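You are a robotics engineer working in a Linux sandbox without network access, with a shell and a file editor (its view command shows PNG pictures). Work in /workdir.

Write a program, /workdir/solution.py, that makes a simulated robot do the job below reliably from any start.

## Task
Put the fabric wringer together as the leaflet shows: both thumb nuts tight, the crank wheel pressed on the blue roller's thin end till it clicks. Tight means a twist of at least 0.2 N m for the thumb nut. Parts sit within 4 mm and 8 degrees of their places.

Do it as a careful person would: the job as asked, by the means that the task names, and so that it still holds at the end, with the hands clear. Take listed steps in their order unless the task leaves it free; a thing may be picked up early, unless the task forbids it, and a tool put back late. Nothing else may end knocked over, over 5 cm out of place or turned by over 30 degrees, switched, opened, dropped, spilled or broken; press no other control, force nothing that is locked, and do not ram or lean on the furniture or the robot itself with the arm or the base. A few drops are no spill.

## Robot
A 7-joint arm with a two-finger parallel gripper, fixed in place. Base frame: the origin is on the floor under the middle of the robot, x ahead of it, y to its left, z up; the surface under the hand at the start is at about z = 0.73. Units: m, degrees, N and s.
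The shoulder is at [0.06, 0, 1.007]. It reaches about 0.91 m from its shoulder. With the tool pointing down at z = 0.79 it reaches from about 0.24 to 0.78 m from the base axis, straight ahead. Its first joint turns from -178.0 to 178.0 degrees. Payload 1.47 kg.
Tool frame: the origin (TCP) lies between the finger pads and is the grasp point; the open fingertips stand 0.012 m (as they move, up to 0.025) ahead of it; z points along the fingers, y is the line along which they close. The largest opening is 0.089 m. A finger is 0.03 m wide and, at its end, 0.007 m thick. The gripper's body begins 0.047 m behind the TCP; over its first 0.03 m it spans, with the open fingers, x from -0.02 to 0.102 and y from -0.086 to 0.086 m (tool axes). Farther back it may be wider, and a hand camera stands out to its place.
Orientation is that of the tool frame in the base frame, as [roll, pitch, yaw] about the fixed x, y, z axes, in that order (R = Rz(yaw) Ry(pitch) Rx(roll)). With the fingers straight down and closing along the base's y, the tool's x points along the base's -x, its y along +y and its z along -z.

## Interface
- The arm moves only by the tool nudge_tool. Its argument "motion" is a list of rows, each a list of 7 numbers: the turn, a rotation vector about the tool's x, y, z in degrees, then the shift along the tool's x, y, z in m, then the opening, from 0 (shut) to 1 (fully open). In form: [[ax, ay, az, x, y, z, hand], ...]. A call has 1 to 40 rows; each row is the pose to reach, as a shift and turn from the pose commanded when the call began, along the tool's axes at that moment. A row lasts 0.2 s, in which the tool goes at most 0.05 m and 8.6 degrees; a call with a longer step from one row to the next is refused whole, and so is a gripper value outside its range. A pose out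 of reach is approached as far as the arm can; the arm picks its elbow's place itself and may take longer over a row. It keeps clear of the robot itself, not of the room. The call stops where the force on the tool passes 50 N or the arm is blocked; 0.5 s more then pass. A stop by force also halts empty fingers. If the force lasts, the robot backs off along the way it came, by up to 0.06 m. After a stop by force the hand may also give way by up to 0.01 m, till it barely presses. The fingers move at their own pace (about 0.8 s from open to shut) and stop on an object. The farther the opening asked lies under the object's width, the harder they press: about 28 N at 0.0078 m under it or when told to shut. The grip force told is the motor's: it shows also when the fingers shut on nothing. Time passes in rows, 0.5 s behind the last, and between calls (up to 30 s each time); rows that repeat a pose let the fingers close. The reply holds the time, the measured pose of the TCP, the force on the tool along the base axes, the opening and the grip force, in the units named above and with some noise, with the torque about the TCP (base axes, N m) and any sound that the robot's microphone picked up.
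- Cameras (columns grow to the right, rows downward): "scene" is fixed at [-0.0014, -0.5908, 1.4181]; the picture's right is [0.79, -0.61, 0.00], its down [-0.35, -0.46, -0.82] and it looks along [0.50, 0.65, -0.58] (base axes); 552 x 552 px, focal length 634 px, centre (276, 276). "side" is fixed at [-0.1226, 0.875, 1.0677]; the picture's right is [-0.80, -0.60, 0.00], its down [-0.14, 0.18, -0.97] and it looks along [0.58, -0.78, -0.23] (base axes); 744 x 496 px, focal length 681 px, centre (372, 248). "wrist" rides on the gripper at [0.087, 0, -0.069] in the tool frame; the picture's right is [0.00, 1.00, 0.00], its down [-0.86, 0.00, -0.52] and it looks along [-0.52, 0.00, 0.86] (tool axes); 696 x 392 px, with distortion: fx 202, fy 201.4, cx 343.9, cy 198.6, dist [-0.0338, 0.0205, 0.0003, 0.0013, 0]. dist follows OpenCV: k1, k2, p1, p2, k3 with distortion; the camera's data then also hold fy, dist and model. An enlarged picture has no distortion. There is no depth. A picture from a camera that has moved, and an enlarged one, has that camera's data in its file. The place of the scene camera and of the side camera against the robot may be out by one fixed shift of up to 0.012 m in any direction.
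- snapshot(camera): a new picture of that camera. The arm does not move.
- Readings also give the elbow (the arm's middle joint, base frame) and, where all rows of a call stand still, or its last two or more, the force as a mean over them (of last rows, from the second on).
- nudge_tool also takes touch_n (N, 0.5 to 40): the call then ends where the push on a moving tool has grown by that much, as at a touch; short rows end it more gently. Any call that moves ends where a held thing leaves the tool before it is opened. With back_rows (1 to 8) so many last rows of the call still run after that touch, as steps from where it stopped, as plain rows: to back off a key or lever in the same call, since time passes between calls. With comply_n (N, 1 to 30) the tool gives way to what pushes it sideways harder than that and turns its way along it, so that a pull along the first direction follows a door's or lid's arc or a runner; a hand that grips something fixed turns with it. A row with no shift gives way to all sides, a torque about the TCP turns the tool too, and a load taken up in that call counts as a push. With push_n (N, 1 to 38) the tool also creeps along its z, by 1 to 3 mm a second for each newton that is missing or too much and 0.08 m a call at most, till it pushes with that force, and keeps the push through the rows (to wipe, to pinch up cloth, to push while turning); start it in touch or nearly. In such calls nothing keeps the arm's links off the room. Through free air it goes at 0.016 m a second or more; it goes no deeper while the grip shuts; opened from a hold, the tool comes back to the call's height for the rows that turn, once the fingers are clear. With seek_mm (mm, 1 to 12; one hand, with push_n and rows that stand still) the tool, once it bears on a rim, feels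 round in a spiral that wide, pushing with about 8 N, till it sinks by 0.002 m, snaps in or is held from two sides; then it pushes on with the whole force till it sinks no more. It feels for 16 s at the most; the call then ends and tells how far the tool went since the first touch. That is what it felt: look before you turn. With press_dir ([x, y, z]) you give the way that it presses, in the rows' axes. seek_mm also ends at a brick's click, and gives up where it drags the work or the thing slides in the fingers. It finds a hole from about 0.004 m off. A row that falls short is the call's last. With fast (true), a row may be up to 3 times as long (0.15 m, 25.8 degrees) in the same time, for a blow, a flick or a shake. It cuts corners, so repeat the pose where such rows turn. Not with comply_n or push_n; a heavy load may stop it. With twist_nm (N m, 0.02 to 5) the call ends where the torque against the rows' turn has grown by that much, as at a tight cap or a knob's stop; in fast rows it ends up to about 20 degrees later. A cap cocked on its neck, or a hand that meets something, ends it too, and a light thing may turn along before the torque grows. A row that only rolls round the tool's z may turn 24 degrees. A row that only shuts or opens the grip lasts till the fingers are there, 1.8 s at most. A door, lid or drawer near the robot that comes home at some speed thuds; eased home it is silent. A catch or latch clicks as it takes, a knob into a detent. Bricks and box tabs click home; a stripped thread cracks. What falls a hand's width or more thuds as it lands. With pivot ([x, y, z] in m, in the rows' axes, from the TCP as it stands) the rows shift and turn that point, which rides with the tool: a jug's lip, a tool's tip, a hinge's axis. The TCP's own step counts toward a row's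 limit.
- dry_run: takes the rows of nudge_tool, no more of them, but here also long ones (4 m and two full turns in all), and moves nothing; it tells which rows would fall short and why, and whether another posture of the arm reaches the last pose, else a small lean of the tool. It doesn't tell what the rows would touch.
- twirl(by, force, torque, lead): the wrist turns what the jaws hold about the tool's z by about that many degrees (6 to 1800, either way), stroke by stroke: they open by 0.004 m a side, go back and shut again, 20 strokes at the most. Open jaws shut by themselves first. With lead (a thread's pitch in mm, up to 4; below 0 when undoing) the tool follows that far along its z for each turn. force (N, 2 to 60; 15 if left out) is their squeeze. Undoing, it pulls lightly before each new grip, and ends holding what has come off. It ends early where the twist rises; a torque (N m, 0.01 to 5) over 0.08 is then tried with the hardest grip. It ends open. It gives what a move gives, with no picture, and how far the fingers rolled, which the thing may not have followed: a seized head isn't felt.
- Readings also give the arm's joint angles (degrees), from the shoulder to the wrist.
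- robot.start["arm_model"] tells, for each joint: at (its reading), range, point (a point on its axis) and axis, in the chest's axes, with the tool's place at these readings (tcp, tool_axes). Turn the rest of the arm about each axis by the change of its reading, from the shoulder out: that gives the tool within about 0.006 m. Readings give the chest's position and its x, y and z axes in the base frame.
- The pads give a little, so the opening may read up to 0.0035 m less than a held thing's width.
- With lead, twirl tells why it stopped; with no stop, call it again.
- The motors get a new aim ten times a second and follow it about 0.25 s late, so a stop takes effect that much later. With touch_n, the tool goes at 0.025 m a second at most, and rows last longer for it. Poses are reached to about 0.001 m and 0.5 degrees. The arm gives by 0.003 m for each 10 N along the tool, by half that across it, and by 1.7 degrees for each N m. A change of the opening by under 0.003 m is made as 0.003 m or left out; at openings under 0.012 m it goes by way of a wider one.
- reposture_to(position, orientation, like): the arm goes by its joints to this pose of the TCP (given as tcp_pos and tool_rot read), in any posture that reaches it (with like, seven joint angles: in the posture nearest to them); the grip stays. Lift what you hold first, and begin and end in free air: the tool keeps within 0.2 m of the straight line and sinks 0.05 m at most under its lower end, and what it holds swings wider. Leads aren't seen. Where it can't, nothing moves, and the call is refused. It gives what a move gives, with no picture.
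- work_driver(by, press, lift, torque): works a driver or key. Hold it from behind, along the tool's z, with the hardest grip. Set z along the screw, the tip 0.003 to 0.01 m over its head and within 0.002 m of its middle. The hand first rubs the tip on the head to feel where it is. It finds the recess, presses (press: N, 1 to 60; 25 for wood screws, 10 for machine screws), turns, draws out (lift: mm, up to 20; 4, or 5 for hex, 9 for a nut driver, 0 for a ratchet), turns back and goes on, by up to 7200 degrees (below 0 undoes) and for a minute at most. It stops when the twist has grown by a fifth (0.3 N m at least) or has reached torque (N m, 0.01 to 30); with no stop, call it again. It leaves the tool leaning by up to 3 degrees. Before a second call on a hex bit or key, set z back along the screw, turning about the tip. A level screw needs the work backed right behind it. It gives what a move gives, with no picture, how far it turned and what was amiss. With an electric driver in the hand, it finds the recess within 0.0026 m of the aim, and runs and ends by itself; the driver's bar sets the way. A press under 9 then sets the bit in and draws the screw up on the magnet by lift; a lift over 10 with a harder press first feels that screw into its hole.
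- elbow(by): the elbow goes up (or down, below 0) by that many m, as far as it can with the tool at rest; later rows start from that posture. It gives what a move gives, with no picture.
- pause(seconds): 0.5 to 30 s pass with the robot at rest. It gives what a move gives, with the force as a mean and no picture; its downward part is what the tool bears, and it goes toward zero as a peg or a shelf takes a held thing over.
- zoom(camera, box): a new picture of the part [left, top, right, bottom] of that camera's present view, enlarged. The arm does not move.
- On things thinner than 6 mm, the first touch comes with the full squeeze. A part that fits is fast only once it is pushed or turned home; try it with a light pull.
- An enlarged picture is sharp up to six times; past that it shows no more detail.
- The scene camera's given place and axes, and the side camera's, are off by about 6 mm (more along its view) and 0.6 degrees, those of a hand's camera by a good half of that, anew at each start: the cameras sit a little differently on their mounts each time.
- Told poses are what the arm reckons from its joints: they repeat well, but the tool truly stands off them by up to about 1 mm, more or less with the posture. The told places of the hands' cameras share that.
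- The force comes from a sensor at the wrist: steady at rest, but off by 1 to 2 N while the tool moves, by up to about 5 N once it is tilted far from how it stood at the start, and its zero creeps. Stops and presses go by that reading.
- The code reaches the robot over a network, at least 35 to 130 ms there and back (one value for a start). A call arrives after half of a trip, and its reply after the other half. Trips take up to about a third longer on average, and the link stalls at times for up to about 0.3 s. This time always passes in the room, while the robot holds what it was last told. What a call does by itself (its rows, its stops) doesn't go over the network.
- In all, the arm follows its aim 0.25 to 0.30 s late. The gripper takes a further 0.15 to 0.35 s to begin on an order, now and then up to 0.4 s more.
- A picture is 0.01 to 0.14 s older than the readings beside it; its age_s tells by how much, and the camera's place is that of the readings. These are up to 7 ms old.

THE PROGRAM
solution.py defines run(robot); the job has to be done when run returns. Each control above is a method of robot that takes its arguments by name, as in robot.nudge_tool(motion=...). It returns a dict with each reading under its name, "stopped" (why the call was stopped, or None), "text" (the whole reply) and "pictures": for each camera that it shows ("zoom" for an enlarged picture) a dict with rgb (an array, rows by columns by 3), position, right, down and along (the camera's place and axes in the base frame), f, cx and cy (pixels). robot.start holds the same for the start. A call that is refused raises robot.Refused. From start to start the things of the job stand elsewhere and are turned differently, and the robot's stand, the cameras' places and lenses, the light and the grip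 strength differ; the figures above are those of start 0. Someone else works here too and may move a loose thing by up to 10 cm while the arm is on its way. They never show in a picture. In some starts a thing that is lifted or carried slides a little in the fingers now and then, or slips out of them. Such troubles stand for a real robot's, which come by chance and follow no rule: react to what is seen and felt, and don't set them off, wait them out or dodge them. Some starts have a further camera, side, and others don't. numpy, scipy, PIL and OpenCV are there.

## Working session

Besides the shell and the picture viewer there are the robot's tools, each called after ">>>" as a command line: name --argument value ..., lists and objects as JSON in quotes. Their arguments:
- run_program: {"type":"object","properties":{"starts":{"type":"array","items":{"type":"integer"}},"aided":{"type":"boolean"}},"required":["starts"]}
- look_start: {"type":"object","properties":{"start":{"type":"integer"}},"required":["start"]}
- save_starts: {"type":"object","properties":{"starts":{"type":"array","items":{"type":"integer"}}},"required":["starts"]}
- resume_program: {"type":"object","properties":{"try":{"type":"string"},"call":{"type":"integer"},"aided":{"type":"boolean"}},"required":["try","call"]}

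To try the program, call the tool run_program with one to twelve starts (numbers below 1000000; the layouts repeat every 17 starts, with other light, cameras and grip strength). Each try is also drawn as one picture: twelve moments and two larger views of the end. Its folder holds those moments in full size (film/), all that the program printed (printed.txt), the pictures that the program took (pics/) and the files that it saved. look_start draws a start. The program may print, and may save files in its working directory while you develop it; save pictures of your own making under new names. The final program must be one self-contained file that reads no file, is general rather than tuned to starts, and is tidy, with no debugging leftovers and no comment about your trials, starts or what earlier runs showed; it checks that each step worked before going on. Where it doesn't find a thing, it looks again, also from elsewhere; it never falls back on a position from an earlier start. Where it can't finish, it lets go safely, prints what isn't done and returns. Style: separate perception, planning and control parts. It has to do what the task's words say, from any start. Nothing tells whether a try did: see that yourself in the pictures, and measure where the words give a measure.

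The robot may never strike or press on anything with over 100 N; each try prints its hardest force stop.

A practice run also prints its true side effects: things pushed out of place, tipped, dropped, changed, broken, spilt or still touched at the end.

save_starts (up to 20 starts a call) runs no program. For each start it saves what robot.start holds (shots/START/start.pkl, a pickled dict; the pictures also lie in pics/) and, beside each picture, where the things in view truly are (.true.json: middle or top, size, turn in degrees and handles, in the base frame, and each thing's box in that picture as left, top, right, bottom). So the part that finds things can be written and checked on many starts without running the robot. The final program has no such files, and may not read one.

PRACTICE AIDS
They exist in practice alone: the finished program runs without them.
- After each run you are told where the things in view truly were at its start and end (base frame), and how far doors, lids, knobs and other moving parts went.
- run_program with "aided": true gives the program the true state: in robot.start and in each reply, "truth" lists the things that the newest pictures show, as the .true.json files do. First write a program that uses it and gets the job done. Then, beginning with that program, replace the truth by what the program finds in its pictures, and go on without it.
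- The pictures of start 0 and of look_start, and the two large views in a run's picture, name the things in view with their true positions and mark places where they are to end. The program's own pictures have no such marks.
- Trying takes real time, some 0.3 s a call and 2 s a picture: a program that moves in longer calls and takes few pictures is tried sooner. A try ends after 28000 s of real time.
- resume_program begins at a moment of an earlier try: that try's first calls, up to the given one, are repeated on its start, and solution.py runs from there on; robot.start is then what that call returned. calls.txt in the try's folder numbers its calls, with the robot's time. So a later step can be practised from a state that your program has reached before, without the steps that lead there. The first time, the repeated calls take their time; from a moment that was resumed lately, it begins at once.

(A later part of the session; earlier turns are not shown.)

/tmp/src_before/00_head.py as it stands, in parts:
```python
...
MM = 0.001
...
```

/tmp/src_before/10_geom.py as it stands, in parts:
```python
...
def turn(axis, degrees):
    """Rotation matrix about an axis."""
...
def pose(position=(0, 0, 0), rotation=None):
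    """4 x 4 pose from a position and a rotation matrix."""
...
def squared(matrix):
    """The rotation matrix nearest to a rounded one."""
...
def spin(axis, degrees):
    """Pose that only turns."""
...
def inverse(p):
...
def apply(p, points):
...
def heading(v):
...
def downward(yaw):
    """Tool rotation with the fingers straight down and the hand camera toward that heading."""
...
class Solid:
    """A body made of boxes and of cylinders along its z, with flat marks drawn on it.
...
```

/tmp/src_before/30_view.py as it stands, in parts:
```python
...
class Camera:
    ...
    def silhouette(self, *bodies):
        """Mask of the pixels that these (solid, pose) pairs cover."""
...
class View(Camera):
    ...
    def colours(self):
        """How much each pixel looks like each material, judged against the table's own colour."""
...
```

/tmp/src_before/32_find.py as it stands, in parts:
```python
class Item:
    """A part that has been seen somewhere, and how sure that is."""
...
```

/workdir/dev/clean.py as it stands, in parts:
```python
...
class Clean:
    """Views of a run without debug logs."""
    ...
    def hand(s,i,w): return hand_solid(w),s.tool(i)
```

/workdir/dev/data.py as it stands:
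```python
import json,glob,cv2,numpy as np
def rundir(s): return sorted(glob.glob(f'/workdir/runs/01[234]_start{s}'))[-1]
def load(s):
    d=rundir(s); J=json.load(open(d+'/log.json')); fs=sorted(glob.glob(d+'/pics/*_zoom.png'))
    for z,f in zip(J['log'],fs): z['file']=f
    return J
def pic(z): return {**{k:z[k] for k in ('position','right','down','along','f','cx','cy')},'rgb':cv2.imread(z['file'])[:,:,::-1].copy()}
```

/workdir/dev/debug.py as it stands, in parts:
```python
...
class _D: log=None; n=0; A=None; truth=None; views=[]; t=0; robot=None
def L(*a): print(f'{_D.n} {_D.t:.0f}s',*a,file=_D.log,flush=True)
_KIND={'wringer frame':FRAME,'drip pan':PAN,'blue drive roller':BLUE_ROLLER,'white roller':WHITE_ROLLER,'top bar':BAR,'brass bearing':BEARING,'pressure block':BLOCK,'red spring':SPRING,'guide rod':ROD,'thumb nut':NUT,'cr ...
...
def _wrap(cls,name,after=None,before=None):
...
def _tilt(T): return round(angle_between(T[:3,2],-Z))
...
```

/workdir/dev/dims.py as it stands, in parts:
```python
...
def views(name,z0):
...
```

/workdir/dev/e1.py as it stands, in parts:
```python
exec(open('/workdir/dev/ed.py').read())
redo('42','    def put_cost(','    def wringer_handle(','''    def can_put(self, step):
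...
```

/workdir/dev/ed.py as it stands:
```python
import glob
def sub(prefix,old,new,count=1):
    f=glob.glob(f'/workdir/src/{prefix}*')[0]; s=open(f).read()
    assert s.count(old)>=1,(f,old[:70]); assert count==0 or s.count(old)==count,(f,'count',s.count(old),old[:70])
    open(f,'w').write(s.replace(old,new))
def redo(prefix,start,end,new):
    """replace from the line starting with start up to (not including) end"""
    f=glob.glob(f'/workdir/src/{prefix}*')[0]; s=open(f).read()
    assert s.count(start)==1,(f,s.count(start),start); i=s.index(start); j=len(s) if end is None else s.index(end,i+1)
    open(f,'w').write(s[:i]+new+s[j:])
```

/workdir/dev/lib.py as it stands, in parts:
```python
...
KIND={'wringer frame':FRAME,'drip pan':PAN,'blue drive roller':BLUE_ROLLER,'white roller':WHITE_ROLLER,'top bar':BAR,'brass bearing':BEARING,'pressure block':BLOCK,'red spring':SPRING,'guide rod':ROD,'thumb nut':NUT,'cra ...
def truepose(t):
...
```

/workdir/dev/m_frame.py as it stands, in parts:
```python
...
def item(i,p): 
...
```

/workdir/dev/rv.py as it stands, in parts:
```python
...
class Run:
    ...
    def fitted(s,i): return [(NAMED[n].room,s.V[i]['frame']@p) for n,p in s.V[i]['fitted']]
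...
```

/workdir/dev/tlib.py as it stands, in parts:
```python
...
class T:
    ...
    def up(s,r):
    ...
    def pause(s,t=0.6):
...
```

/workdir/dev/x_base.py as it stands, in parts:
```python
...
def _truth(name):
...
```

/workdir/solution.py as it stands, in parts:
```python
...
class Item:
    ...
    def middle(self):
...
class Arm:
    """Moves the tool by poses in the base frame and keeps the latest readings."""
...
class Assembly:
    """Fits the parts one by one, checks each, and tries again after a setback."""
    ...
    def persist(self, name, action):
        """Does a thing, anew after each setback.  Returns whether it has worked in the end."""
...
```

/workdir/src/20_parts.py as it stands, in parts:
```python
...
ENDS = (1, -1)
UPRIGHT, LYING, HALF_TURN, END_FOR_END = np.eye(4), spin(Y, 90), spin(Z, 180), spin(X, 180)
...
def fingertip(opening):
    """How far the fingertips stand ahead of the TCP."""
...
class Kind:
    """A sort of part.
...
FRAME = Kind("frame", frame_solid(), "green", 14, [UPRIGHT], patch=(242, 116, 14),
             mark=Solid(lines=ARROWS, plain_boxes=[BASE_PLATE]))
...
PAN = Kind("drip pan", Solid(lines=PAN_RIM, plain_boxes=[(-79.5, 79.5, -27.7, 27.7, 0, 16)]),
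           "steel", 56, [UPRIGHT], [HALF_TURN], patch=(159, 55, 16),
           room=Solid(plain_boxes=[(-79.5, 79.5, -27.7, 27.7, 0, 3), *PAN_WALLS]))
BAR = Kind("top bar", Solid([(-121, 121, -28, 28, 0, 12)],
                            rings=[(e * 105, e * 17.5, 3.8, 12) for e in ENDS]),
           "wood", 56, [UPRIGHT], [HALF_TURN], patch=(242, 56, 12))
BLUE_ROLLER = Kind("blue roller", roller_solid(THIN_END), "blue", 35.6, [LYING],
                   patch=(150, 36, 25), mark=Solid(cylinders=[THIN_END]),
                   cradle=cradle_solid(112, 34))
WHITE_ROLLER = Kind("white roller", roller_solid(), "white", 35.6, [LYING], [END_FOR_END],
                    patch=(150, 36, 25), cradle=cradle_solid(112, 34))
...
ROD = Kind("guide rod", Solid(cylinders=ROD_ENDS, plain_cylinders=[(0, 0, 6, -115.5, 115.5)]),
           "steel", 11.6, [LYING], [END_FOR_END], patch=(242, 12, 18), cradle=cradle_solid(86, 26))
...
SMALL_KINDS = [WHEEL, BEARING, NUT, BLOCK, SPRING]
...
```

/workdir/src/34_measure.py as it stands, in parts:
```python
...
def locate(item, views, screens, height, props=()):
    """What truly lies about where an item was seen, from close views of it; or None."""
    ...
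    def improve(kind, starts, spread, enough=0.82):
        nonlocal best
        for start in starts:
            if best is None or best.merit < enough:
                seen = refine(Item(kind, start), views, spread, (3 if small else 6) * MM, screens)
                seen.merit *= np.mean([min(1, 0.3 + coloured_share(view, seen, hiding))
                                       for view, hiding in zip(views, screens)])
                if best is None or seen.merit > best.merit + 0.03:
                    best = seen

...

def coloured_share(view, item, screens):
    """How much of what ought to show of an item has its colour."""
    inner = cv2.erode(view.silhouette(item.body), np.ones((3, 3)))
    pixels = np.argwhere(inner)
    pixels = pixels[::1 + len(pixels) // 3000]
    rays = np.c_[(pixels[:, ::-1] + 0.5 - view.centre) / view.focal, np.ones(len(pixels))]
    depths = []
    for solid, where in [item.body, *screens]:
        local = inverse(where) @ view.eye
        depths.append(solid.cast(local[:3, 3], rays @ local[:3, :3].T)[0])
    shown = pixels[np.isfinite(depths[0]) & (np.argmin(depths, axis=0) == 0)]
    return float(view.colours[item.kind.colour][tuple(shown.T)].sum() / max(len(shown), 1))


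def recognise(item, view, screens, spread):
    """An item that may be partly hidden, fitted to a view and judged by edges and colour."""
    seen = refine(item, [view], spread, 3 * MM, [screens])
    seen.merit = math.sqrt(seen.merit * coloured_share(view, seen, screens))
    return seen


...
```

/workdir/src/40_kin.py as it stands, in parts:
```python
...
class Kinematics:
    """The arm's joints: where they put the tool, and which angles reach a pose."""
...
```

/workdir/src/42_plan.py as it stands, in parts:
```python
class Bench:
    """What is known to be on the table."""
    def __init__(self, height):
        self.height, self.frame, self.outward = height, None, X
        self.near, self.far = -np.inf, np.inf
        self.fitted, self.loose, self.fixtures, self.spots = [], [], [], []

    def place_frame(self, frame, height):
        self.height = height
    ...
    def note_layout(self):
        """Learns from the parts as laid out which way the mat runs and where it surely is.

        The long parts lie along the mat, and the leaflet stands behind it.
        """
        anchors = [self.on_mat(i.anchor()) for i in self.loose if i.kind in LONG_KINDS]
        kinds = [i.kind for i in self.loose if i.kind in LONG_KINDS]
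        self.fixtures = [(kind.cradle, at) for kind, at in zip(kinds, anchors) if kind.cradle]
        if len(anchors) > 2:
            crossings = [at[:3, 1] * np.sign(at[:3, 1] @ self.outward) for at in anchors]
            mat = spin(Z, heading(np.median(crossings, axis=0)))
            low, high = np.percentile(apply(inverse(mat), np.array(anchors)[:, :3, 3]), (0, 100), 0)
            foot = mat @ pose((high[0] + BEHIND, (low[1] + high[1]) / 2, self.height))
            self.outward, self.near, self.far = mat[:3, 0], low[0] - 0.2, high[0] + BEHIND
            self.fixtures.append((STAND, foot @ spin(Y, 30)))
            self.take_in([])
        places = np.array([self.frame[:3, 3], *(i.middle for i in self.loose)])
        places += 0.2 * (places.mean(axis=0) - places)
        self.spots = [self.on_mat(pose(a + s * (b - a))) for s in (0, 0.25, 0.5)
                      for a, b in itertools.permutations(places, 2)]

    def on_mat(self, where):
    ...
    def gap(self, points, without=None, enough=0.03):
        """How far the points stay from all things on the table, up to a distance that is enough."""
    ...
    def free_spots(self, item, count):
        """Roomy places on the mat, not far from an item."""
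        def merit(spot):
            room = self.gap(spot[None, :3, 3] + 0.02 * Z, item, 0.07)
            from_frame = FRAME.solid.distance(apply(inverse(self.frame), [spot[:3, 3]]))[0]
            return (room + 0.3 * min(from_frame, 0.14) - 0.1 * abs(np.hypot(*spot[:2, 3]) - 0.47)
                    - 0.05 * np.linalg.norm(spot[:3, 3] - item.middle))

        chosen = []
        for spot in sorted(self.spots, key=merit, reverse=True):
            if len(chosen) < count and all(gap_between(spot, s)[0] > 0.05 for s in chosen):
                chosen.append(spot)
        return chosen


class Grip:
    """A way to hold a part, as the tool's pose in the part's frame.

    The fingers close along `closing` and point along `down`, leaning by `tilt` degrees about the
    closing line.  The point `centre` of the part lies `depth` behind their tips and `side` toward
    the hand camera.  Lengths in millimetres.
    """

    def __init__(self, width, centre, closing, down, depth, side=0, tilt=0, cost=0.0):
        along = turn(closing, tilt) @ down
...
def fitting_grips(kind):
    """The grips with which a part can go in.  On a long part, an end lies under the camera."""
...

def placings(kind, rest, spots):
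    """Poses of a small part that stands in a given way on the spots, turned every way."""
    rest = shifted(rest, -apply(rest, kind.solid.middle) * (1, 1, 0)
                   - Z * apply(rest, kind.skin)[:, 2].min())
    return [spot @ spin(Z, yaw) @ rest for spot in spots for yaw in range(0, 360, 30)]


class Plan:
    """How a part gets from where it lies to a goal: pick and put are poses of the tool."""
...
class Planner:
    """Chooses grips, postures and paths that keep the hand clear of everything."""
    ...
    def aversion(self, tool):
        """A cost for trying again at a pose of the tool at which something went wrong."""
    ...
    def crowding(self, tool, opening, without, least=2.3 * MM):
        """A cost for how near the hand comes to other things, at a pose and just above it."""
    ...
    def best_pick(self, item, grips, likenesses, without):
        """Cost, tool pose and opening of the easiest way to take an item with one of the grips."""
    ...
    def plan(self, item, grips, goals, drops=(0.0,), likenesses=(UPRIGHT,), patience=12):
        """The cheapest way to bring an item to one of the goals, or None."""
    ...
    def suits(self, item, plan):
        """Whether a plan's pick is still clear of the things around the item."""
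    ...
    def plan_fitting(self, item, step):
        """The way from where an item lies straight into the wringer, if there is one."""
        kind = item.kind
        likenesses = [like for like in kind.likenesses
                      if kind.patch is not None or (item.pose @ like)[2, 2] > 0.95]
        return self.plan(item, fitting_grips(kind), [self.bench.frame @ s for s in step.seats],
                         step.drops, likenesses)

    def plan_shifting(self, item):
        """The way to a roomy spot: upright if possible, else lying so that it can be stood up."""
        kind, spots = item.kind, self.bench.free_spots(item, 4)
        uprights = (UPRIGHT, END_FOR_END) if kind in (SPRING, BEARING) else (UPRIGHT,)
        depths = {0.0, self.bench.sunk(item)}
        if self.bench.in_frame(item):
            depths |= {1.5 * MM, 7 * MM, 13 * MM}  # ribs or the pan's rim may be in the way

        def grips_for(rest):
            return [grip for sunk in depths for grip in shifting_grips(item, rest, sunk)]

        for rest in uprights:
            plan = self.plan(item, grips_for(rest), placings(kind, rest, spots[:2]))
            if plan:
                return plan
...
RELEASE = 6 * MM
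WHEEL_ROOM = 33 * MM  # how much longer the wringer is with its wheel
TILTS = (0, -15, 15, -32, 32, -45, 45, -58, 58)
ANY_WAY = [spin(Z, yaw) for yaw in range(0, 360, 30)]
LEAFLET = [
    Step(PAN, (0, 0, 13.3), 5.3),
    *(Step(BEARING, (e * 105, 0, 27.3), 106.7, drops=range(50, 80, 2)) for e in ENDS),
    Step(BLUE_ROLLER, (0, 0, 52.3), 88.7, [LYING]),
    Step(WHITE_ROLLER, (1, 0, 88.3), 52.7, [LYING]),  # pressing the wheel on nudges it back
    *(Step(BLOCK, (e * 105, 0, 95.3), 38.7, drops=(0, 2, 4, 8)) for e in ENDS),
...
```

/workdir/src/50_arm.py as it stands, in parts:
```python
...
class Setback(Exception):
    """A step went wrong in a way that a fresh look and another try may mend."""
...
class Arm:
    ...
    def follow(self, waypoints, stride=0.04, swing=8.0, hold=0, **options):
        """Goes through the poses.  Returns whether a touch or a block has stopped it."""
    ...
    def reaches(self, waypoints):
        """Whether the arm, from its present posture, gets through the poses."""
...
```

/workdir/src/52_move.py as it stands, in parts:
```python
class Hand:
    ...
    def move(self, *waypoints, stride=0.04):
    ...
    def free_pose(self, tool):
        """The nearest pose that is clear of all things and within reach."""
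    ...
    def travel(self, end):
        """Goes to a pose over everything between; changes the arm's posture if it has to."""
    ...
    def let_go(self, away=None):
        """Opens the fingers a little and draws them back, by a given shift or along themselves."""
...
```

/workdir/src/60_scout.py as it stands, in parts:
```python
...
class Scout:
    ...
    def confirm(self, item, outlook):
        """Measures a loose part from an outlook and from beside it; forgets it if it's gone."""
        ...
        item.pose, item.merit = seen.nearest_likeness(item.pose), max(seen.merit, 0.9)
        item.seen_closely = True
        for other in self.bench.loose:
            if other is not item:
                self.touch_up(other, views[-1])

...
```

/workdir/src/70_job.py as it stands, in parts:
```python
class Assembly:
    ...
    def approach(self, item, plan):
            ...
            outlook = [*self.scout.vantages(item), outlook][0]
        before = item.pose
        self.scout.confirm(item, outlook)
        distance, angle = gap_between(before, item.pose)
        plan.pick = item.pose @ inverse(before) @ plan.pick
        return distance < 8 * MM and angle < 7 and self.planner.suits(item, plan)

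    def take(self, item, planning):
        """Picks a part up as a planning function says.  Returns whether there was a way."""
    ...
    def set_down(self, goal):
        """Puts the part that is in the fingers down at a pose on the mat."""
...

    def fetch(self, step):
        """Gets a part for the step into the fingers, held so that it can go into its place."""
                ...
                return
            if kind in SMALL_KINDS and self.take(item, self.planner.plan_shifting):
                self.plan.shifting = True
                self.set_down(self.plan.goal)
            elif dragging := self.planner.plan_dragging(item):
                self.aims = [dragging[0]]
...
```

```bash
cd /workdir && cp -r src dev/src_056 && python3 - <<'E'
exec(open('dev/ed.py').read())
sub('20','''BAR = Kind("top bar", Solid([(-121, 121, -28, 28, 0, 12)],
                            rings=[(e * 105, e * 17.5, 3.8, 12) for e in ENDS]),
           "wood", 56, [UPRIGHT], [HALF_TURN], patch=(242, 56, 12))
''','''BAR = Kind("top bar", Solid([(-121, 121, -28, 28, 0, 12)],
                            rings=[(e * 105, e * 17.5, 3.8, 12) for e in ENDS]),
           "wood", 56, [UPRIGHT], [HALF_TURN], patch=(242, 56, 12))
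BAR_DIAGONALS = [Solid(plain_cylinders=[(e * 105, e * y, 3.3, 11.9, 12) for e in ENDS])
                 for y in (17.5, -17.5)]  # where its holes show: right side up, and overturned
''')
sub('34','''def coloured_share(view, item, screens):
    """How much of what ought to show of an item has its colour."""
    inner = cv2.erode(view.silhouette(item.body), np.ones((3, 3)))
''','''def coloured_share(view, colour, body, screens):
    """How much of what ought to show of a body has a colour."""
    inner = cv2.erode(view.silhouette(body), np.ones((3, 3)))
''')
sub('34','for solid, where in [item.body, *screens]:','for solid, where in [body, *screens]:')
sub('34','''    return float(view.colours[item.kind.colour][tuple(shown.T)].sum() / max(len(shown), 1))
''','''    return float(view.colours[colour][tuple(shown.T)].sum() / max(len(shown), 1))


def shows_underside(bar, views, screens):
    """Whether there is wood where the top bar's holes ought to be, and none across from there."""
    right, wrong = (np.mean([coloured_share(view, BAR.colour, (spots, bar.pose), hiding)
                             for view, hiding in zip(views, screens)]) for spots in BAR_DIAGONALS)
    return right > wrong + 0.2
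''')
sub('34','''                seen.merit *= np.mean([min(1, 0.3 + coloured_share(view, seen, hiding))
                                       for view, hiding in zip(views, screens)])
''','''                shares = [coloured_share(view, kind.colour, seen.body, hiding)
                          for view, hiding in zip(views, screens)]
                seen.merit *= np.minimum(1, 0.3 + np.array(shares)).mean()
''')
sub('34','math.sqrt(seen.merit * coloured_share(view, seen, screens))','math.sqrt(seen.merit * coloured_share(view, seen.kind.colour, seen.body, screens))')
E
cat > dev/u1.py <<'E'
exec(open('/workdir/dev/clean.py').read())
def sh(bar,views,screens): return [round(np.mean([coloured_share(v,'wood',(s,bar.pose),h) for v,h in zip(views,screens)]),2) for s in BAR_DIAGONALS]
n=0
for f in sorted(glob.glob('/workdir/runs/*/views.pkl'))[-70:]:
    name=f.split('/')[-2]
    try: R=Run(name)
    except Exception as e: continue
    for i,z in enumerate(R.V):
        if z['load'] and z['load'][0]=='top bar' and i>=2 and R.V[i-1]['by']=='confirm' and R.V[i-2]['by']=='confirm':
            bar=Item(BAR,z['tool']@z['load'][1]); vs=[R.view(i-2),R.view(i-1)]; sc=[[R.hand(j),(FRAME.solid,R.V[j]['frame'])] for j in(i-2,i-1)]
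            print(name,i,sh(bar,vs,sc),end=' | '); n+=1
            if n%3==0: print()
E
OMP_NUM_THREADS=1 python3 dev/u1.py; cat shots/120/pics/000_scene.true.json | python3 -c "
import json,sys
t=json.load(sys.stdin); t=t if isinstance(t,list) else t['things']
for x in t: print(x['name'],x['centre'],x.get('yaw'))"
```

```text
wringer frame [0.437, 0.465, 0.819] -45.0
drip pan [0.628, 0.19, 0.747] -45.0
blue drive roller [0.221, 0.667, 0.764] -135.0
white roller [0.265, 0.725, 0.764] -135.0
top bar [0.144, 0.603, 0.745] -45.0
brass bearing [0.351, 0.33, 0.748] -163.0
pressure block [0.261, 0.483, 0.752] -38.0
red spring [0.342, 0.419, 0.749] 141.0
guide rod [0.667, 0.271, 0.757] 45.0
brass bearing [0.264, 0.346, 0.748] 5.0
pressure block [0.45, 0.301, 0.752] -148.0
red spring [0.391, 0.375, 0.749] 88.0
guide rod [0.701, 0.305, 0.757] 45.0
thumb nut [0.343, 0.252, 0.746] -48.0
thumb nut [0.421, 0.247, 0.746] 165.0
crank wheel [0.585, 0.091, 0.767] -45.0Traceback (most recent call last):
  File "/workdir/dev/u1.py", line 10, in <module>
    bar=Item(BAR,z['tool']@z['load'][1]); vs=[R.view(i-2),R.view(i-1)]; sc=[[R.hand(j),(FRAME.solid,R.V[j]['frame'])] for j in(i-2,i-1)]
                                              ~~~~~~^^^^^
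  File "<string>", line 7, in view
IndexError: list index out of range
```

```bash
cd /workdir && sed -i 's/    except Exception as e: continue/    except Exception as e: continue\n    if len(R.files)<len(R.V): continue/' dev/u1.py && cat >> dev/u1.py <<'E'
print()
C=Clean('056_start120',(.437,.465),-45); print(C.cam.mount)
import pickle,base64
S=pickle.load(open('/workdir/shots/120/start.pkl','rb')); S={k:S[k] for k in('arm_model','chest position','chest axes')}
open('/workdir/dev/x_s120.py','w').write(f"MOUNT=np.array({C.cam.mount.tolist()}); BAL=np.array({C.bal[66].tolist()})\nSTART0={base64.b64encode(pickle.dumps(S))!r}\n")
vs=[C.view(67),C.view(68)]; sc=[[C.hand(j,.072),(FRAME.solid,C.F)] for j in(67,68)]
b=locate(Item(BAR,pose((.271,.466,.739),turn(Z,-42))),vs,sc,.739); print(b.pose,b.merit,sh(b,vs,sc))
E
OMP_NUM_THREADS=1 python3 dev/u1.py; grep -n "zoom" runs/056_start120/calls.txt | sed -n '60,72p'
```

```text
[[ 1.   -0.    0.   -0.01]
 [ 0.    1.   -0.   -0.  ]
 [-0.    0.    1.    0.  ]
 [ 0.    0.    0.    1.  ]]
[[-0.75 -0.66  0.    0.28]
 [ 0.66 -0.75  0.    0.47]
 [ 0.    0.    1.    0.74]
 [ 0.    0.    0.    1.  ]] 0.8985004492693843 [np.float64(1.0), np.float64(0.0)]
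298:298 480.6 s zoom
304:304 489.4 s zoom
306:306 492.2 s zoom
316:316 503.7 s zoom
319:319 510.3 s zoom
322:322 512.6 s zoom
328:328 520.0 s zoom
334:334 530.1 s zoom
337:337 537.4 s zoom
340:340 539.5 s zoom
346:346 547.6 s zoom
350:350 552.8 s zoom
352:352 555.9 s zoom
```

```bash
cd /workdir && cat > dev/u2.py <<'E'
exec(open('/workdir/dev/clean.py').read())
def sh(bar,views,screens): return [round(float(np.mean([coloured_share(v,'wood',(s,bar.pose),h) for v,h in zip(views,screens)])),2) for s in BAR_DIAGONALS]
for d in sorted(glob.glob('/workdir/runs/056_start*')+glob.glob('/workdir/runs/046_start*')):
    n=int(d.split('start')[-1]); t=json.load(open(f'/workdir/shots/{n%17}/pics/000_scene.true.json')); t=t if isinstance(t,list) else t['things']
    try:
        f=[x for x in t if x['name']=='wringer frame'][0]; b=[x for x in t if x['name']=='top bar'][0]
        C=Clean(d.split('/')[-1],f['centre'][:2],f['yaw'])
    except Exception as e: print(n,'skip',repr(e)[:40]); continue
    P=truepose(b); T=[json.load(open(x[:-4]+'.json')) for x in C.fs]
    tools=[pose(x['position'],squared(np.array([x['right'],x['down'],x['along']]).T))@inverse(C.cam.told) for x in T]
    idx=[i for i in range(1,len(T)-1) if np.hypot(*(tools[i]-P)[:2,3])<.04 and .8<tools[i][2,3]<.86 and tools[i+1][2,3]<.76]
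    if not idx: print(n,'none'); continue
    i=idx[0]; vs=[C.view(i-1),C.view(i)]; sc=[[C.hand(j,.072),(FRAME.solid,C.F)] for j in(i-1,i)]
    bar=locate(Item(BAR,P),vs,sc,.739); print(n,i,bar and (round(bar.merit,2),sh(bar,vs,sc)))
E
OMP_NUM_THREADS=1 python3 dev/u2.py
```

```text
102 none
104 none
105 none
108 none
109 none
112 none
114 none
116 none
117 none
118 none
120 none
123 none
124 none
127 none
128 none
130 none
131 none
132 none
134 none
138 none
```

```bash
cd /workdir && sed -i 's/    if not idx: print(n,.none.); continue/    if not idx: print(n,"none",P[:3,3],[(i,tools[i][:3,3].round(3).tolist()) for i in range(len(T)) if np.hypot(*(tools[i]-P)[:2,3])<.06][:5]); continue/' dev/u2.py && sed -i 's/<.04 and .8<tools\[i\]\[2,3\]<.86 and tools\[i+1\]\[2,3\]<.76/<.05 and .8<tools[i][2,3]<.87 and tools[i+1][2,3]<.785/' dev/u2.py && OMP_NUM_THREADS=1 python3 dev/u2.py | cut -c1-220
```

```text
102 83 (np.float64(0.88), [0.0, 1.0])
104 90 (np.float64(0.85), [0.0, 1.0])
105 62 (np.float64(0.85), [0.0, 1.0])
108 62 (np.float64(0.88), [0.0, 1.0])
109 74 (np.float64(0.93), [0.0, 1.0])
112 67 (np.float64(0.85), [0.0, 1.0])
114 62 (np.float64(0.95), [0.0, 0.99])
116 102 (np.float64(0.9), [0.0, 1.0])
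117 73 (np.float64(0.97), [0.0, 0.98])
118 67 (np.float64(0.88), [0.0, 1.0])
120 64 (np.float64(0.89), [0.0, 1.0])
123 67 (np.float64(0.83), [0.0, 1.0])
124 68 (np.float64(0.88), [0.0, 1.0])
127 62 (np.float64(0.96), [0.0, 1.0])
128 69 (np.float64(0.93), [0.0, 1.0])
130 68 (np.float64(0.85), [0.0, 1.0])
131 64 (np.float64(0.94), [0.0, 0.99])
132 74 (np.float64(0.87), [0.0, 1.0])
134 80 (np.float64(0.97), [0.0, 0.99])
138 70 (np.float64(0.86), [0.0, 1.0])
```

```bash
cd /workdir && python3 - <<'E'
exec(open('dev/ed.py').read())
sub('42','''        self.fitted, self.loose, self.fixtures, self.spots = [], [], [], []
''','''        self.fitted, self.loose, self.fixtures, self.spots = [], [], [], []
        self.berths, self.overturned = [], set()
''')
sub('42','''        self.fixtures = [(kind.cradle, at) for kind, at in zip(kinds, anchors) if kind.cradle]
''','''        self.fixtures = [(kind.cradle, at) for kind, at in zip(kinds, anchors) if kind.cradle]
        self.berths = [at for kind, at in zip(kinds, anchors) if not kind.cradle]
''')
sub('42','''                chosen.append(spot)
        return chosen
''','''                chosen.append(spot)
        return chosen

    def free_strips(self, item):
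        """Poses at which a flat, long part would lie on the mat with room around it."""
        spots, ends = np.array(self.spots)[:, :3, 3], item.kind.solid.bounds[:, :1] * X
        strips = [spot @ spin(Z, heading(self.outward)) @ way
                  for spot in self.free_spots(item, 12) for way in ANY_WAY]
        strips = [strip for strip in strips if all(np.linalg.norm(spots - end, axis=1).min() < 0.05
                                                   for end in apply(strip, ends))]
        strips += [berth @ like for berth in self.berths for like in item.kind.likenesses]
        return [s for s in strips if self.gap(apply(s, item.kind.skin), item) > 0.015]
''')
sub('42','''def placings(kind, rest, spots):''','''def end_grip(kind):
    """The grip for turning a flat part over: with the pads' corners, leaning out past its end."""
    end = (kind.solid.bounds[1, 0] - STUB) / MM
    return Grip(kind.across, (end, 0, 9.5), Y, -Z, depth=5, side=-9, tilt=LEAN_OUT)


def somersault(kind, goal):
    """Tool poses that lay a flat part, held by one end, down on its other face.

    The hand leans the other way, till the part hangs past the vertical.  Then it sets the free
    end on the mat and comes down in an arc, while the part swivels between the pads.  It draws
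    that end along a little, so as never to push against it.
    """
    half, grip = kind.solid.bounds[1, 0], end_grip(kind)
    reach, corner = 2 * half - STUB - 3 * MM, np.array([-9 * MM, 0, fingertip(grip.width) - 5 * MM])
    poses = []
    for angle in range(0, 91, 10):
        sine, cosine = math.sin(math.radians(angle)), math.cos(math.radians(angle))
        place = (half - STUB - reach * (1 - sine) + 0.03 * (angle / 90 - 0.5), 0,
                 reach * cosine + 8 * MM * sine)
        lean = (112 - LEAN_OUT) * min(1, (90 - angle) / 55)
        poses.append(goal @ pose(place, downward(0) @ turn(Y, -lean)) @ pose(-corner))
    return poses


def placings(kind, rest, spots):''')
sub('42','''        kind = item.kind
        likenesses = [like for like in kind.likenesses
''','''        kind = item.kind
        if kind in self.bench.overturned:
            return None
        likenesses = [like for like in kind.likenesses
''')
sub('42','''    def plan_shifting(self, item):
        """The way to a roomy spot: upright if possible, else lying so that it can be stood up."""
        kind, spots = item.kind, self.bench.free_spots(item, 4)
''','''    def plan_somersault(self, item):
        """The best pose at which to lay an overturned part down right side up, or None."""
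        strips = self.bench.free_strips(item)
        arcs = [somersault(item.kind, strip) for strip in strips]
        efforts = self.efforts([arc[::3] for arc in arcs], 0.02).reshape(-1, 4).mean(axis=1)
        efforts += [self.aversion(arc[0]) for arc in arcs]
        for index in np.argsort(efforts)[:np.isfinite(efforts).sum()]:
            if all(np.isfinite(self.crowding(tool, item.kind.across + RELEASE, item, 8 * MM))
                   for tool in arcs[index]):
                return strips[index]
        return None

    def plan_overturning(self, item):
        """The way to take an overturned part by one end, if there is room to turn it over."""
        kind, grip = item.kind, end_grip(item.kind)
        cost, pick, opening = self.best_pick(item, [grip], kind.likenesses, item)
        if not np.isfinite(cost) or self.plan_somersault(item) is None:
            return None
        return Plan(cost, grip, pick, opening, pick @ inverse(grip.pose), 0)

    def plan_bringing_out(self, item):
        """The way for an overturned part to a place where it can be taken by one end."""
        kind, grips = item.kind, [end_grip(item.kind)]
        goals = [strip for strip in self.bench.free_strips(item)
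                 if np.isfinite(self.best_pick(Item(kind, strip), grips, kind.likenesses, item)[0])]
        return self.plan(item, fitting_grips(kind), goals, (0.0,), kind.likenesses) if goals else None

    def plan_shifting(self, item):
        """The way to a roomy spot: upright if possible, else lying so that it can be stood up."""
        kind, spots = item.kind, self.bench.free_spots(item, 4)
''')
sub('42','''WHEEL_ROOM = 33 * MM''','''STUB, LEAN_OUT = 20 * MM, 50  # how near its end and how aslant a part is held to turn it over
WHEEL_ROOM = 33 * MM''')
sub('60','''        item.seen_closely = True
        for other''','''        item.seen_closely = True
        if item.kind is BAR:
            self.bench.overturned = {BAR} if shows_underside(item, views, screens) else set()
        for other''')
sub('70','''        return distance < 8 * MM and angle < 7 and self.planner.suits(item, plan)
''','''        return (distance < 8 * MM and angle < 7 and self.bench.overturned == overturned
                and self.planner.suits(item, plan))
''')
sub('70','''        before = item.pose
        self.scout.confirm(item, outlook)''','''        before, overturned = item.pose, self.bench.overturned
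        self.scout.confirm(item, outlook)''')
sub('70','''    def fetch(self, step):''','''    def turn_over(self):
        """Lays the flat part that the fingers hold by one end down on its other face."""
        kind = self.hand.load.kind
        goal = self.planner.plan_somersault(Item(kind, self.plan.goal))
        if goal is None:
            raise Setback("there is no room to turn it over")
        arc = somersault(kind, goal)
        self.aims = arc[:1]
        self.hand.travel(self.hand.free_pose(arc[0]))
        if not self.arm.reaches(arc):
            raise Setback("the arm can't turn it over there")
        self.hand.move(arc[0])
        self.arm.follow(arc, stride=0.01, touch_n=20)
        self.bench.overturned = set()
        self.bench.loose.append(Item(kind, goal))
        self.hand.let_go()

    def fetch(self, step):''')
sub('70','''            if kind in SMALL_KINDS and self.take(item, self.planner.plan_shifting):
                self.plan.shifting = True
                self.set_down(self.plan.goal)
''','''            overturned = kind in self.bench.overturned
            if overturned and self.take(item, self.planner.plan_overturning):
                self.plan.shifting = True
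                self.turn_over()
            elif (overturned and self.take(item, self.planner.plan_bringing_out)
                  or kind in SMALL_KINDS and self.take(item, self.planner.plan_shifting)):
                self.plan.shifting = True
                self.set_down(self.plan.goal)
''')
E
cat dev/tlib.py | head -40; cat > dev/u3.py <<'E'
exec(open('/workdir/dev/lib.py').read())
def world(n,stage):
    S=pickle.load(open(f'/workdir/shots/{n}/start.pkl','rb')); t=json.load(open(f'/workdir/shots/{n}/pics/000_scene.true.json')); t=t if isinstance(t,list) else t['things']
    b=Bench(.739); b.place_frame(truepose([x for x in t if x['name']=='wringer frame'][0]),.739)
    b.loose=[]
    for x in t:
        if x['name'] in KIND and x['name']!='wringer frame':
            k=KIND[x['name']]; p=truepose(x)
            if k not in (BLUE_ROLLER,WHITE_ROLLER,ROD): p=b.on_mat(p)
            b.loose.append(Item(k,p))
    b.note_layout()
    for st in LEAFLET[:stage]:
        c=[i for i in b.loose if i.kind is st.kind]
        if c: b.loose.remove(c[0])
        b.fitted.append((st.kind,st.seats[0]))
    return Planner(Kinematics(S),b,np.array([.087,0,-.069]))
if __name__=='__main__':
  for n in range(17):
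    out=[]
    for kind,stage in((PAN,0),(BAR,9)):
        P=world(n,stage); it=[i for i in P.bench.loose if i.kind is kind]
        if not it: out.append('none'); continue
        it=it[0]; t0=time.time(); st=P.bench.free_strips(it); g=P.plan_somersault(it); t1=time.time()
        pk=[np.isfinite(P.best_pick(Item(kind,s),[end_grip(kind)],kind.likenesses,it)[0]) for s in st]
        out.append(f"{kind.name}: strips {len(st)} pickable {sum(pk)} home-pick {P.best_pick(it,[end_grip(kind)],kind.likenesses,it)[0]:.1f} lay {None if g is None else (g[:2,3].round(2),round(heading(g[:3,0])))} {t1-t0:.1f}s")
    print(n,*out,sep=' | ')
E
OMP_NUM_THREADS=1 python3 dev/u3.py
```

```text
import pickle
def down(yaw,pitch=0,roll=0): return turn(Z,yaw)@turn(X,180)@turn(Y,pitch)@turn(X,roll)
def tip(w): return 0.012+math.sqrt(0.055**2-(0.035465-(0.0889-w)/2)**2)-0.042039
class T:
    def __init__(s,robot):
        s.r=robot; s.n=0; s.up(robot.start); s.aim=s.tool.copy(); s.hand=min(1,s.w/0.0888); s.log=[]; s.quiet=3
    def up(s,r):
        s.last=r; s.n+=1; s.tool=pose(r['tcp_pos'],Rotation.from_euler('xyz',r['tool_rot'],degrees=True).as_matrix()); s.w=r['grip_width']; s.F=np.array(r.get('mean force') or r['ft_force']); return r
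    def say(s,tag,r):
        extra=[l for l in r['text'].split('\n') if not any(l.startswith(k) for k in ('time_s','tcp_pos','tool_rot','ft_force','wrist_t','grip','joint','elbow','chest','mean force','truth'))]
        ex=' | '.join(l for l in extra if not l.startswith(('stopped in row','stops so far')) and l.strip())
        st=(r['stopped'] or '').replace('the force on the tool changed by as much as was asked','TOUCH').split('; the commanded')[0].replace('stopped in ','')
        if s.quiet>98 and tag.startswith("go"): return
        if s.quiet and not st and not ex and np.linalg.norm(s.F)<s.quiet and tag.startswith('go'): return
        p=(apply(inverse(F),s.tool[:3,3])*1000).round(1).tolist()
        print(tag.split(' [')[0],p,'F',s.F.round(1).tolist(),'T',r['wrist_torque'],'w',r['grip_width'],round(r['gripper_force']),st[:200],ex[:400],'#',s.n)
    def path(s,poses,w=None,step=0.04,ang=8,hold=0,tag='go',**k):
        if w is not None: s.hand=float(np.clip(w/0.0888,0,1))
        P=[]; a=s.aim
        for b in poses:
            d,g=gap_between(a,b); n=max(1,math.ceil(max(d/step,g/ang)-1e-6)); rv=rotation_vector(a[:3,:3].T@b[:3,:3])
            P+=[pose(a[:3,3]+(b[:3,3]-a[:3,3])*i/n,a[:3,:3]@Rotation.from_rotvec(rv*i/n,degrees=True).as_matrix()) for i in range(1,n+1)]; a=b
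        P+=[P[-1]]*hold
        while P:
            Q,P=P[:40],P[40:]
            rows=[[*map(float,rotation_vector(m[:3,:3])),*map(float,m[:3,3]),s.hand] for m in (inverse(s.aim)@p for p in Q)]
            r=s.up(s.r.nudge_tool(motion=rows,**k)); s.say(f'{tag} {np.round(Q[-1][:3,3],4).tolist()} {k or ""}',r)
            if r['stopped'] or any(x in k for x in('push_n','comply_n')): s.aim=s.tool.copy(); break
            s.aim=Q[-1].copy()
        return r
    def go(s,p=None,R=None,**k):
        return s.path([pose(s.aim[:3,3] if p is None else p,s.aim[:3,:3] if R is None else R)],**k)
    def by(s,d,**k): return s.go(s.aim[:3,3]+d,**k)
    def grip(s,w): return s.go(w=w,tag='grip')
    def sync(s):
        e=s.tool[:3,3]-s.aim[:3,3]; s.aim[:3,3]+=e-np.clip(e,-.0005,.0005)
    def pause(s,t=0.6):
        r=s.up(s.r.pause(seconds=t)); s.say('pause',r); return r
    def rep(s,p,R,like=None):
        k={} if like is None else dict(like=[float(v) for v in like])
0 | drip pan: strips 2 pickable 2 home-pick 3.9 lay (array([ 0.44, -0.23]), -90) 1.0s | top bar: strips 10 pickable 8 home-pick inf lay (array([0.35, 0.21]), 60) 1.0s
1 | drip pan: strips 6 pickable 2 home-pick inf lay None 1.2s | top bar: strips 14 pickable 10 home-pick inf lay (array([0.27, 0.4 ]), 105) 1.2s
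2 | drip pan: strips 16 pickable 12 home-pick 3.9 lay (array([ 0.46, -0.1 ]), -61) 1.1s | top bar: strips 20 pickable 8 home-pick inf lay (array([ 0.45, -0.16]), -91) 1.1s
3 | drip pan: strips 6 pickable 2 home-pick inf lay (array([0.52, 0.24]), -45) 1.1s | top bar: strips 28 pickable 24 home-pick inf lay (array([0.28, 0.39]), 105) 1.2s
4 | drip pan: strips 22 pickable 12 home-pick inf lay (array([0.57, 0.2 ]), -46) 1.3s | top bar: strips 10 pickable 6 home-pick inf lay (array([0.36, 0.39]), 134) 1.1s
5 | drip pan: strips 16 pickable 10 home-pick inf lay (array([ 0.39, -0.26]), -60) 1.2s | top bar: strips 12 pickable 8 home-pick 4.1 lay (array([0.34, 0.1 ]), 90) 1.1s
6 | drip pan: strips 8 pickable 4 home-pick inf lay None 1.1s | top bar: strips 8 pickable 6 home-pick 3.9 lay (array([ 0.39, -0.08]), -89) 1.0s
7 | drip pan: strips 6 pickable 4 home-pick 4.0 lay (array([ 0.12, -0.39]), -76) 1.1s | top bar: strips 18 pickable 12 home-pick inf lay (array([ 0.17, -0.28]), -106) 1.1s
8 | drip pan: strips 6 pickable 4 home-pick inf lay (array([0.49, 0.19]), 165) 1.1s | top bar: strips 8 pickable 4 home-pick inf lay (array([0.3 , 0.41]), 135) 1.0s
9 | drip pan: strips 2 pickable 0 home-pick inf lay None 1.0s | top bar: strips 24 pickable 18 home-pick inf lay (array([0.25, 0.31]), 106) 1.2s
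10 | drip pan: strips 8 pickable 4 home-pick inf lay (array([0.51, 0.21]), -15) 1.1s | top bar: strips 20 pickable 16 home-pick inf lay (array([0.31, 0.38]), 105) 1.1s
11 | drip pan: strips 20 pickable 16 home-pick inf lay (array([ 0.49, -0.14]), -60) 1.2s | top bar: strips 10 pickable 6 home-pick inf lay (array([ 0.49, -0.08]), -60) 1.1s
12 | drip pan: strips 6 pickable 0 home-pick inf lay (array([0.53, 0.16]), -15) 1.0s | top bar: strips 8 pickable 4 home-pick inf lay (array([0.27, 0.42]), 135) 1.0s
13 | drip pan: strips 8 pickable 6 home-pick inf lay (array([0.49, 0.13]), 134) 1.2s | top bar: strips 14 pickable 10 home-pick inf lay (array([0.27, 0.35]), 104) 1.1s
14 | drip pan: strips 20 pickable 14 home-pick inf lay (array([0.46, 0.23]), -44) 1.2s | top bar: strips 24 pickable 20 home-pick inf lay (array([0.3 , 0.37]), 106) 1.1s
15 | drip pan: strips 2 pickable 0 home-pick inf lay (array([0.59, 0.22]), -45) 1.0s | top bar: strips 18 pickable 14 home-pick inf lay (array([0.22, 0.41]), 135) 1.1s
16 | drip pan: strips 8 pickable 4 home-pick inf lay (array([0.56, 0.08]), 164) 1.3s | top bar: strips 20 pickable 18 home-pick 4.0 lay (array([0.47, 0.09]), -16) 1.2s
```

```bash
cd /workdir && python3 - <<'E'
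import json
t=json.load(open('shots/120/pics/000_scene.true.json')); t=t if isinstance(t,list) else t['things']
open('dev/x_s120.py','a').write('THINGS='+repr([{k:x[k] for k in('name','centre','yaw')} for x in t])+'\n')
E
cat > dev/x_3.py <<'E'
def truepose(t):
    k=_KIND[t['name']]
    R=turn(Z,t['yaw']+90)@turn(Y,90) if k in(BLUE_ROLLER,WHITE_ROLLER,ROD) else turn(Z,t['yaw'])
    mid=k.solid.middle.copy()
    if k is FRAME: mid[2]=0.08
    return pose(np.array(t['centre'])-R@mid,R)
def _world(robot,stage):
    _D.robot=robot
    r=robot.r.pause(seconds=0.5); S=_pickle.loads(base64.b64decode(START0)); w=robot.r.snapshot(camera='wrist')['pictures']['wrist']
    robot.start={**S,**r,'pictures':{'wrist':w}}
    A=Assembly(robot); A.scout.camera.mount=MOUNT; A.scout.camera.balance=BAL; b=A.bench; A.attempt=1
    b.place_frame(truepose(THINGS[0]),.739)
    for x in THINGS[1:]:
        k=_KIND[x['name']]; p=truepose(x); b.loose.append(Item(k,p if k in(BLUE_ROLLER,WHITE_ROLLER,ROD) else b.on_mat(p)))
    b.note_layout()
    for st in LEAFLET[:stage]:
        b.loose.remove([i for i in b.loose if i.kind is st.kind][0]); b.fitted.append((st.kind,st.seats[0]))
    return A
def _show(tag,name):
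    a=_D.A.arm
    L('  >>',tag,a.tool[:3,3]*1e3,'lean',_tilt(a.tool),'F',a.force,'T',np.round(a.torque*100),'w',a.width,[(np.array(x['centre'])*1e3,x['yaw'],x['tilt']) for x in _truth(name)])
def _watch(name):
    f=Arm.follow
    def follow(s,way,*a,**k):
        if k.get('touch_n')==20 and STEPWISE:
            _show('top',name)
            for p in way[1:]:
                r=f(s,[p],*a,**k); _show(f'arc {r}',name)
                if r: return r
            return r
        return f(s,way,*a,**k)
    Arm.follow=follow
    _wrap(Assembly,'turn_over',lambda *a:_show('turned',name),lambda *a:_show('lifted',name))
E
cat > dev/x_4.py <<'E'
STEPWISE=True
def _run(robot):
    A=_world(robot,9); _watch('top bar')
    [i for i in A.bench.loose if i.kind is BAR][0].pose=pose((.275,.468,.739),turn(Z,-42))
    A.persist('bar',functools.partial(A.fit,LEAFLET[9]))
E
cat src/*.py dev/debug.py dev/x_s120.py dev/x_base.py dev/x_3.py dev/x_4.py > solution.py
```

```text
(no output)
```

>>> resume_program --try "056_start120" --call 334 --aided true

```text
start 120: the program ran to its end; ended at 639 s after 85 calls; force stops 0; side effects: none; picture: runs/058_start120/film.png
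truly, at the start (base frame, m): wringer frame middle [0.437, 0.465, 0.819], turned -45.0 degrees; drip pan middle [0.628, 0.19, 0.747], turned -45.0 degrees; blue drive roller middle [0.221, 0.667, 0.764], turned -135.0 degrees; white roller middle [0.265, 0.725, 0.764], turned -135.0 degrees; top bar middle [0.144, 0.603, 0.745], turned -45.0 degrees; brass bearing middle [0.351, 0.33, 0.748], turned -163.0 degrees; pressure block middle [0.261, 0.483, 0.752], turned -38.0 degrees; red spring middle [0.342, 0.419, 0.749], turned 141.0 degrees; guide rod middle [0.667, 0.271, 0.757], turned 45.0 degrees; brass bearing middle [0.264, 0.346, 0.748], turned 5.0 degrees; pressure block middle [0.45, 0.301, 0.752], turned -148.0 degrees; red spring middle [0.391, 0.375, 0.749], turned 88.0 degrees; guide rod middle [0.701, 0.305, 0.757], turned 45.0 degrees; thumb nut middle [0.343, 0.252, 0.746], turned -48.0 degrees; thumb nut middle [0.421, 0.247, 0.746], turned 165.0 degrees; crank wheel middle [0.585, 0.091, 0.767], turned -45.0 degrees
truly, at the end (base frame, m): wringer frame middle [0.437, 0.465, 0.819], turned -45.0 degrees; drip pan middle [0.437, 0.467, 0.76], turned 135.0 degrees; blue drive roller middle [0.444, 0.458, 0.791], turned -135.0 degrees; white roller middle [0.438, 0.465, 0.827], turned -135.0 degrees; top bar middle [0.436, 0.465, 0.879], turned -45.0 degrees; brass bearing middle [0.511, 0.391, 0.775], turned 136.0 degrees; pressure block middle [0.511, 0.391, 0.847], turned -45.0 degrees; red spring middle [0.362, 0.539, 0.862], turned 76.0 degrees; guide rod middle [0.667, 0.271, 0.757], turned 45.0 degrees; brass bearing middle [0.363, 0.54, 0.775], turned -45.0 degrees; pressure block middle [0.362, 0.539, 0.847], turned 135.0 degrees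; red spring middle [0.511, 0.39, 0.862], turned 29.0 degrees; guide rod middle [0.701, 0.305, 0.757], turned 45.0 degrees; thumb nut middle [0.348, 0.264, 0.746], turned -71.0 degrees; thumb nut middle [0.421, 0.247, 0.746], turned 165.0 degrees; crank wheel middle [0.586, 0.091, 0.767], turned -45.0 degrees
real 157 cpu 12
```

```bash
cd /workdir && cut -c1-230 runs/058_start120/log.txt
```

```text
0 0s STEP top bar 1
6 540s   locate ('top bar', 0.91)
6 540s  confirm top bar pic1 [1.1 3.3 0. ][0.  0.  0.4] up 1.0 z 0.0 true[-1.   0.3  0. ] tilt180
13 553s   locate ('top bar', 0.75)
13 553s  confirm top bar pic3 [-1.6 -0.   0. ][0.  0.  0.1] up 1.0 z 0.0 true[ 0.2 -0.8  0. ] tilt180
13 553s  pick top bar cost 3.9 tilt 50 50 drop 0 open 72 [100.  64. -14.  50. -23. 101. 134.]
17 563s   feel False from [ 0.9 -0.6 -0.6] at [-224.3 -116.2   26.4] off [ 0.8 -0.3 -0.7] F [ 0.1  0.2 -0.1] T [-1.  2. -2.] w 0.0715
19 565s   load pic4 0.91 [ 0.1 -0.2  0.2][ 0.1  0.  -0.4] true[0.2 0.1 0.5] tilt180 hold 0.91
20 566s   >> lifted [195.8 541.7 786. ] lean 50 F [-0.5 -0.1 -0.8] T [10.  9. 10.] w 0.0561 [(array([277., 470., 765.]), -41.0, 180)]
24 575s   >> top [297.7 293.9 957.7] lean 62 F [-0.7 -0.6 -0.2] T [19.  0. 19.] w 0.0561 [(array([312., 235., 866.]), -76.0, 68)]
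25 578s   >> arc False [286.8 334.  955.5] lean 63 F [-0.8 -0.9  0. ] T [12.  4. 15.] w 0.0561 [(array([301., 275., 864.]), -76.0, 67)]
26 580s   >> arc False [276.6 372.5 946.8] lean 62 F [-0.6 -0.3  0. ] T [21.  2. 17.] w 0.0561 [(array([291., 313., 855.]), -76.0, 67)]
27 582s   >> arc False [266.3 409.1 932.4] lean 63 F [-1.1 -0.6  1.7] T [ 1. -1. 14.] w 0.0561 [(array([285., 339., 847.]), -75.0, 60)]
28 585s   >> arc False [258.  442.5 913.7] lean 57 F [-0.4 -0.8  1.2] T [ 1.  1. 10.] w 0.0561 [(array([280., 359., 836.]), -75.0, 50)]
29 587s   >> arc False [250.1 470.9 892. ] lean 45 F [-0.3  0.3  1.5] T [ -3. -11.  18.] w 0.0561 [(array([274., 376., 822.]), -75.0, 40)]
30 589s   >> arc False [243.7 493.4 864.8] lean 34 F [-0.3 -0.8  0.3] T [8. 0. 5.] w 0.0561 [(array([271., 392., 805.]), -75.0, 30)]
31 591s   >> arc False [239.5 510.6 832.8] lean 22 F [-0.1 -0.5  0.6] T [-6.  1.  0.] w 0.0561 [(array([268., 404., 787.]), -75.0, 20)]
32 594s   >> arc False [236.5 520.8 799.2] lean 12 F [-0.2 -0.1  0.4] T [-10.  -2.   1.] w 0.0561 [(array([265., 414., 767.]), -75.0, 11)]
33 596s   >> arc False [235.6 524.6 763.9] lean 0 F [0.3 0.3 0.3] T [-16.   0.   5.] w 0.0561 [(array([263., 420., 748.]), -75.0, 1)]
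36 599s   >> turned [235.4 524.6 793.5] lean 0 F [0.2 0.  0.5] T [0. 4. 1.] w 0.0627 [(array([263., 420., 745.]), -75.0, 0)]
42 604s   locate ('top bar', 0.95)
42 604s  confirm top bar pic6 [16.3  0.3  0. ][ 0.   0.  -0.2] up 1.0 z 0.0 true[-0.6  0.3  0. ] tilt0
48 609s   locate ('top bar', 0.94)
48 609s  confirm top bar pic8 [-0.3  0.   0. ][0. 0. 0.] up 1.0 z 0.0 true[-0.6  0.6  0. ] tilt0
48 609s  pick top bar cost 0.4 tilt 0 0 drop 0 open 72 [ 47.  14.  20. 123.  -7.  44. -34.]
52 615s   feel False from [-0.1 -0.6  0.2] at [-111.2 -142.5   22.7] off [ 0.7 -0.2 -0.9] F [-0.1  0.1  0. ] T [-1.  0. -1.] w 0.0715
54 616s   load pic9 0.95 [-0.1  0.1 -0.2][-0.   0.2 -0.2] true[ 0.9 -0.6  0.2] tilt0 hold 0.95
58 621s   load pic10 0.93 [0.1 0.2 0. ][ 0. -0.  0.] true[ 1.3 -0.1  0.2] tilt0 
58 621s   frame pic10 0.74 0.18 [0.9 0.2 0.6][ 0.  0. -0.]
60 624s   load pic11 0.9 [0.  0.2 0. ][0. 0. 0.] true[ 1.3 -0.5  0.2] tilt0 
63 629s   feel False from [ 0.4  0.3 -0.1] at [-24.9  -0.5 167.3] off [-0.2 -0.  -0.5] F [-0.2  0.1  0. ] T [-1. -3.  0.] w 0.0561
63 629s   ease True 11.0 [-0.3 -0.2 10.6]
64 630s   feel False from [-0.2 -0.  -0.5] at [-24.9  -0.5 156.7] off [-0.1 -0.1 -0.5] F [0.2 0.1 0.2] T [-2.  2.  1.] w 0.0561
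64 630s   ease True 0.0 [-0.2 -0.3 -0. ]
65 632s   push 5 0  at [-24.9  -0.2 156.2] F [-0.6 -0.6  3.5] T [-9.  6. -2.] turn [ 0.2  0.2 -0. ] w 0.0561
71 639s   frame pic12 0.84 0.91 [-0.7 -0.2 -0.1][ 0.  0. -0.]
71 639s  fitted top bar 0.9 None pic12:0.90/0.39 true[-1.1  0.1 -0.5] tilt0
```

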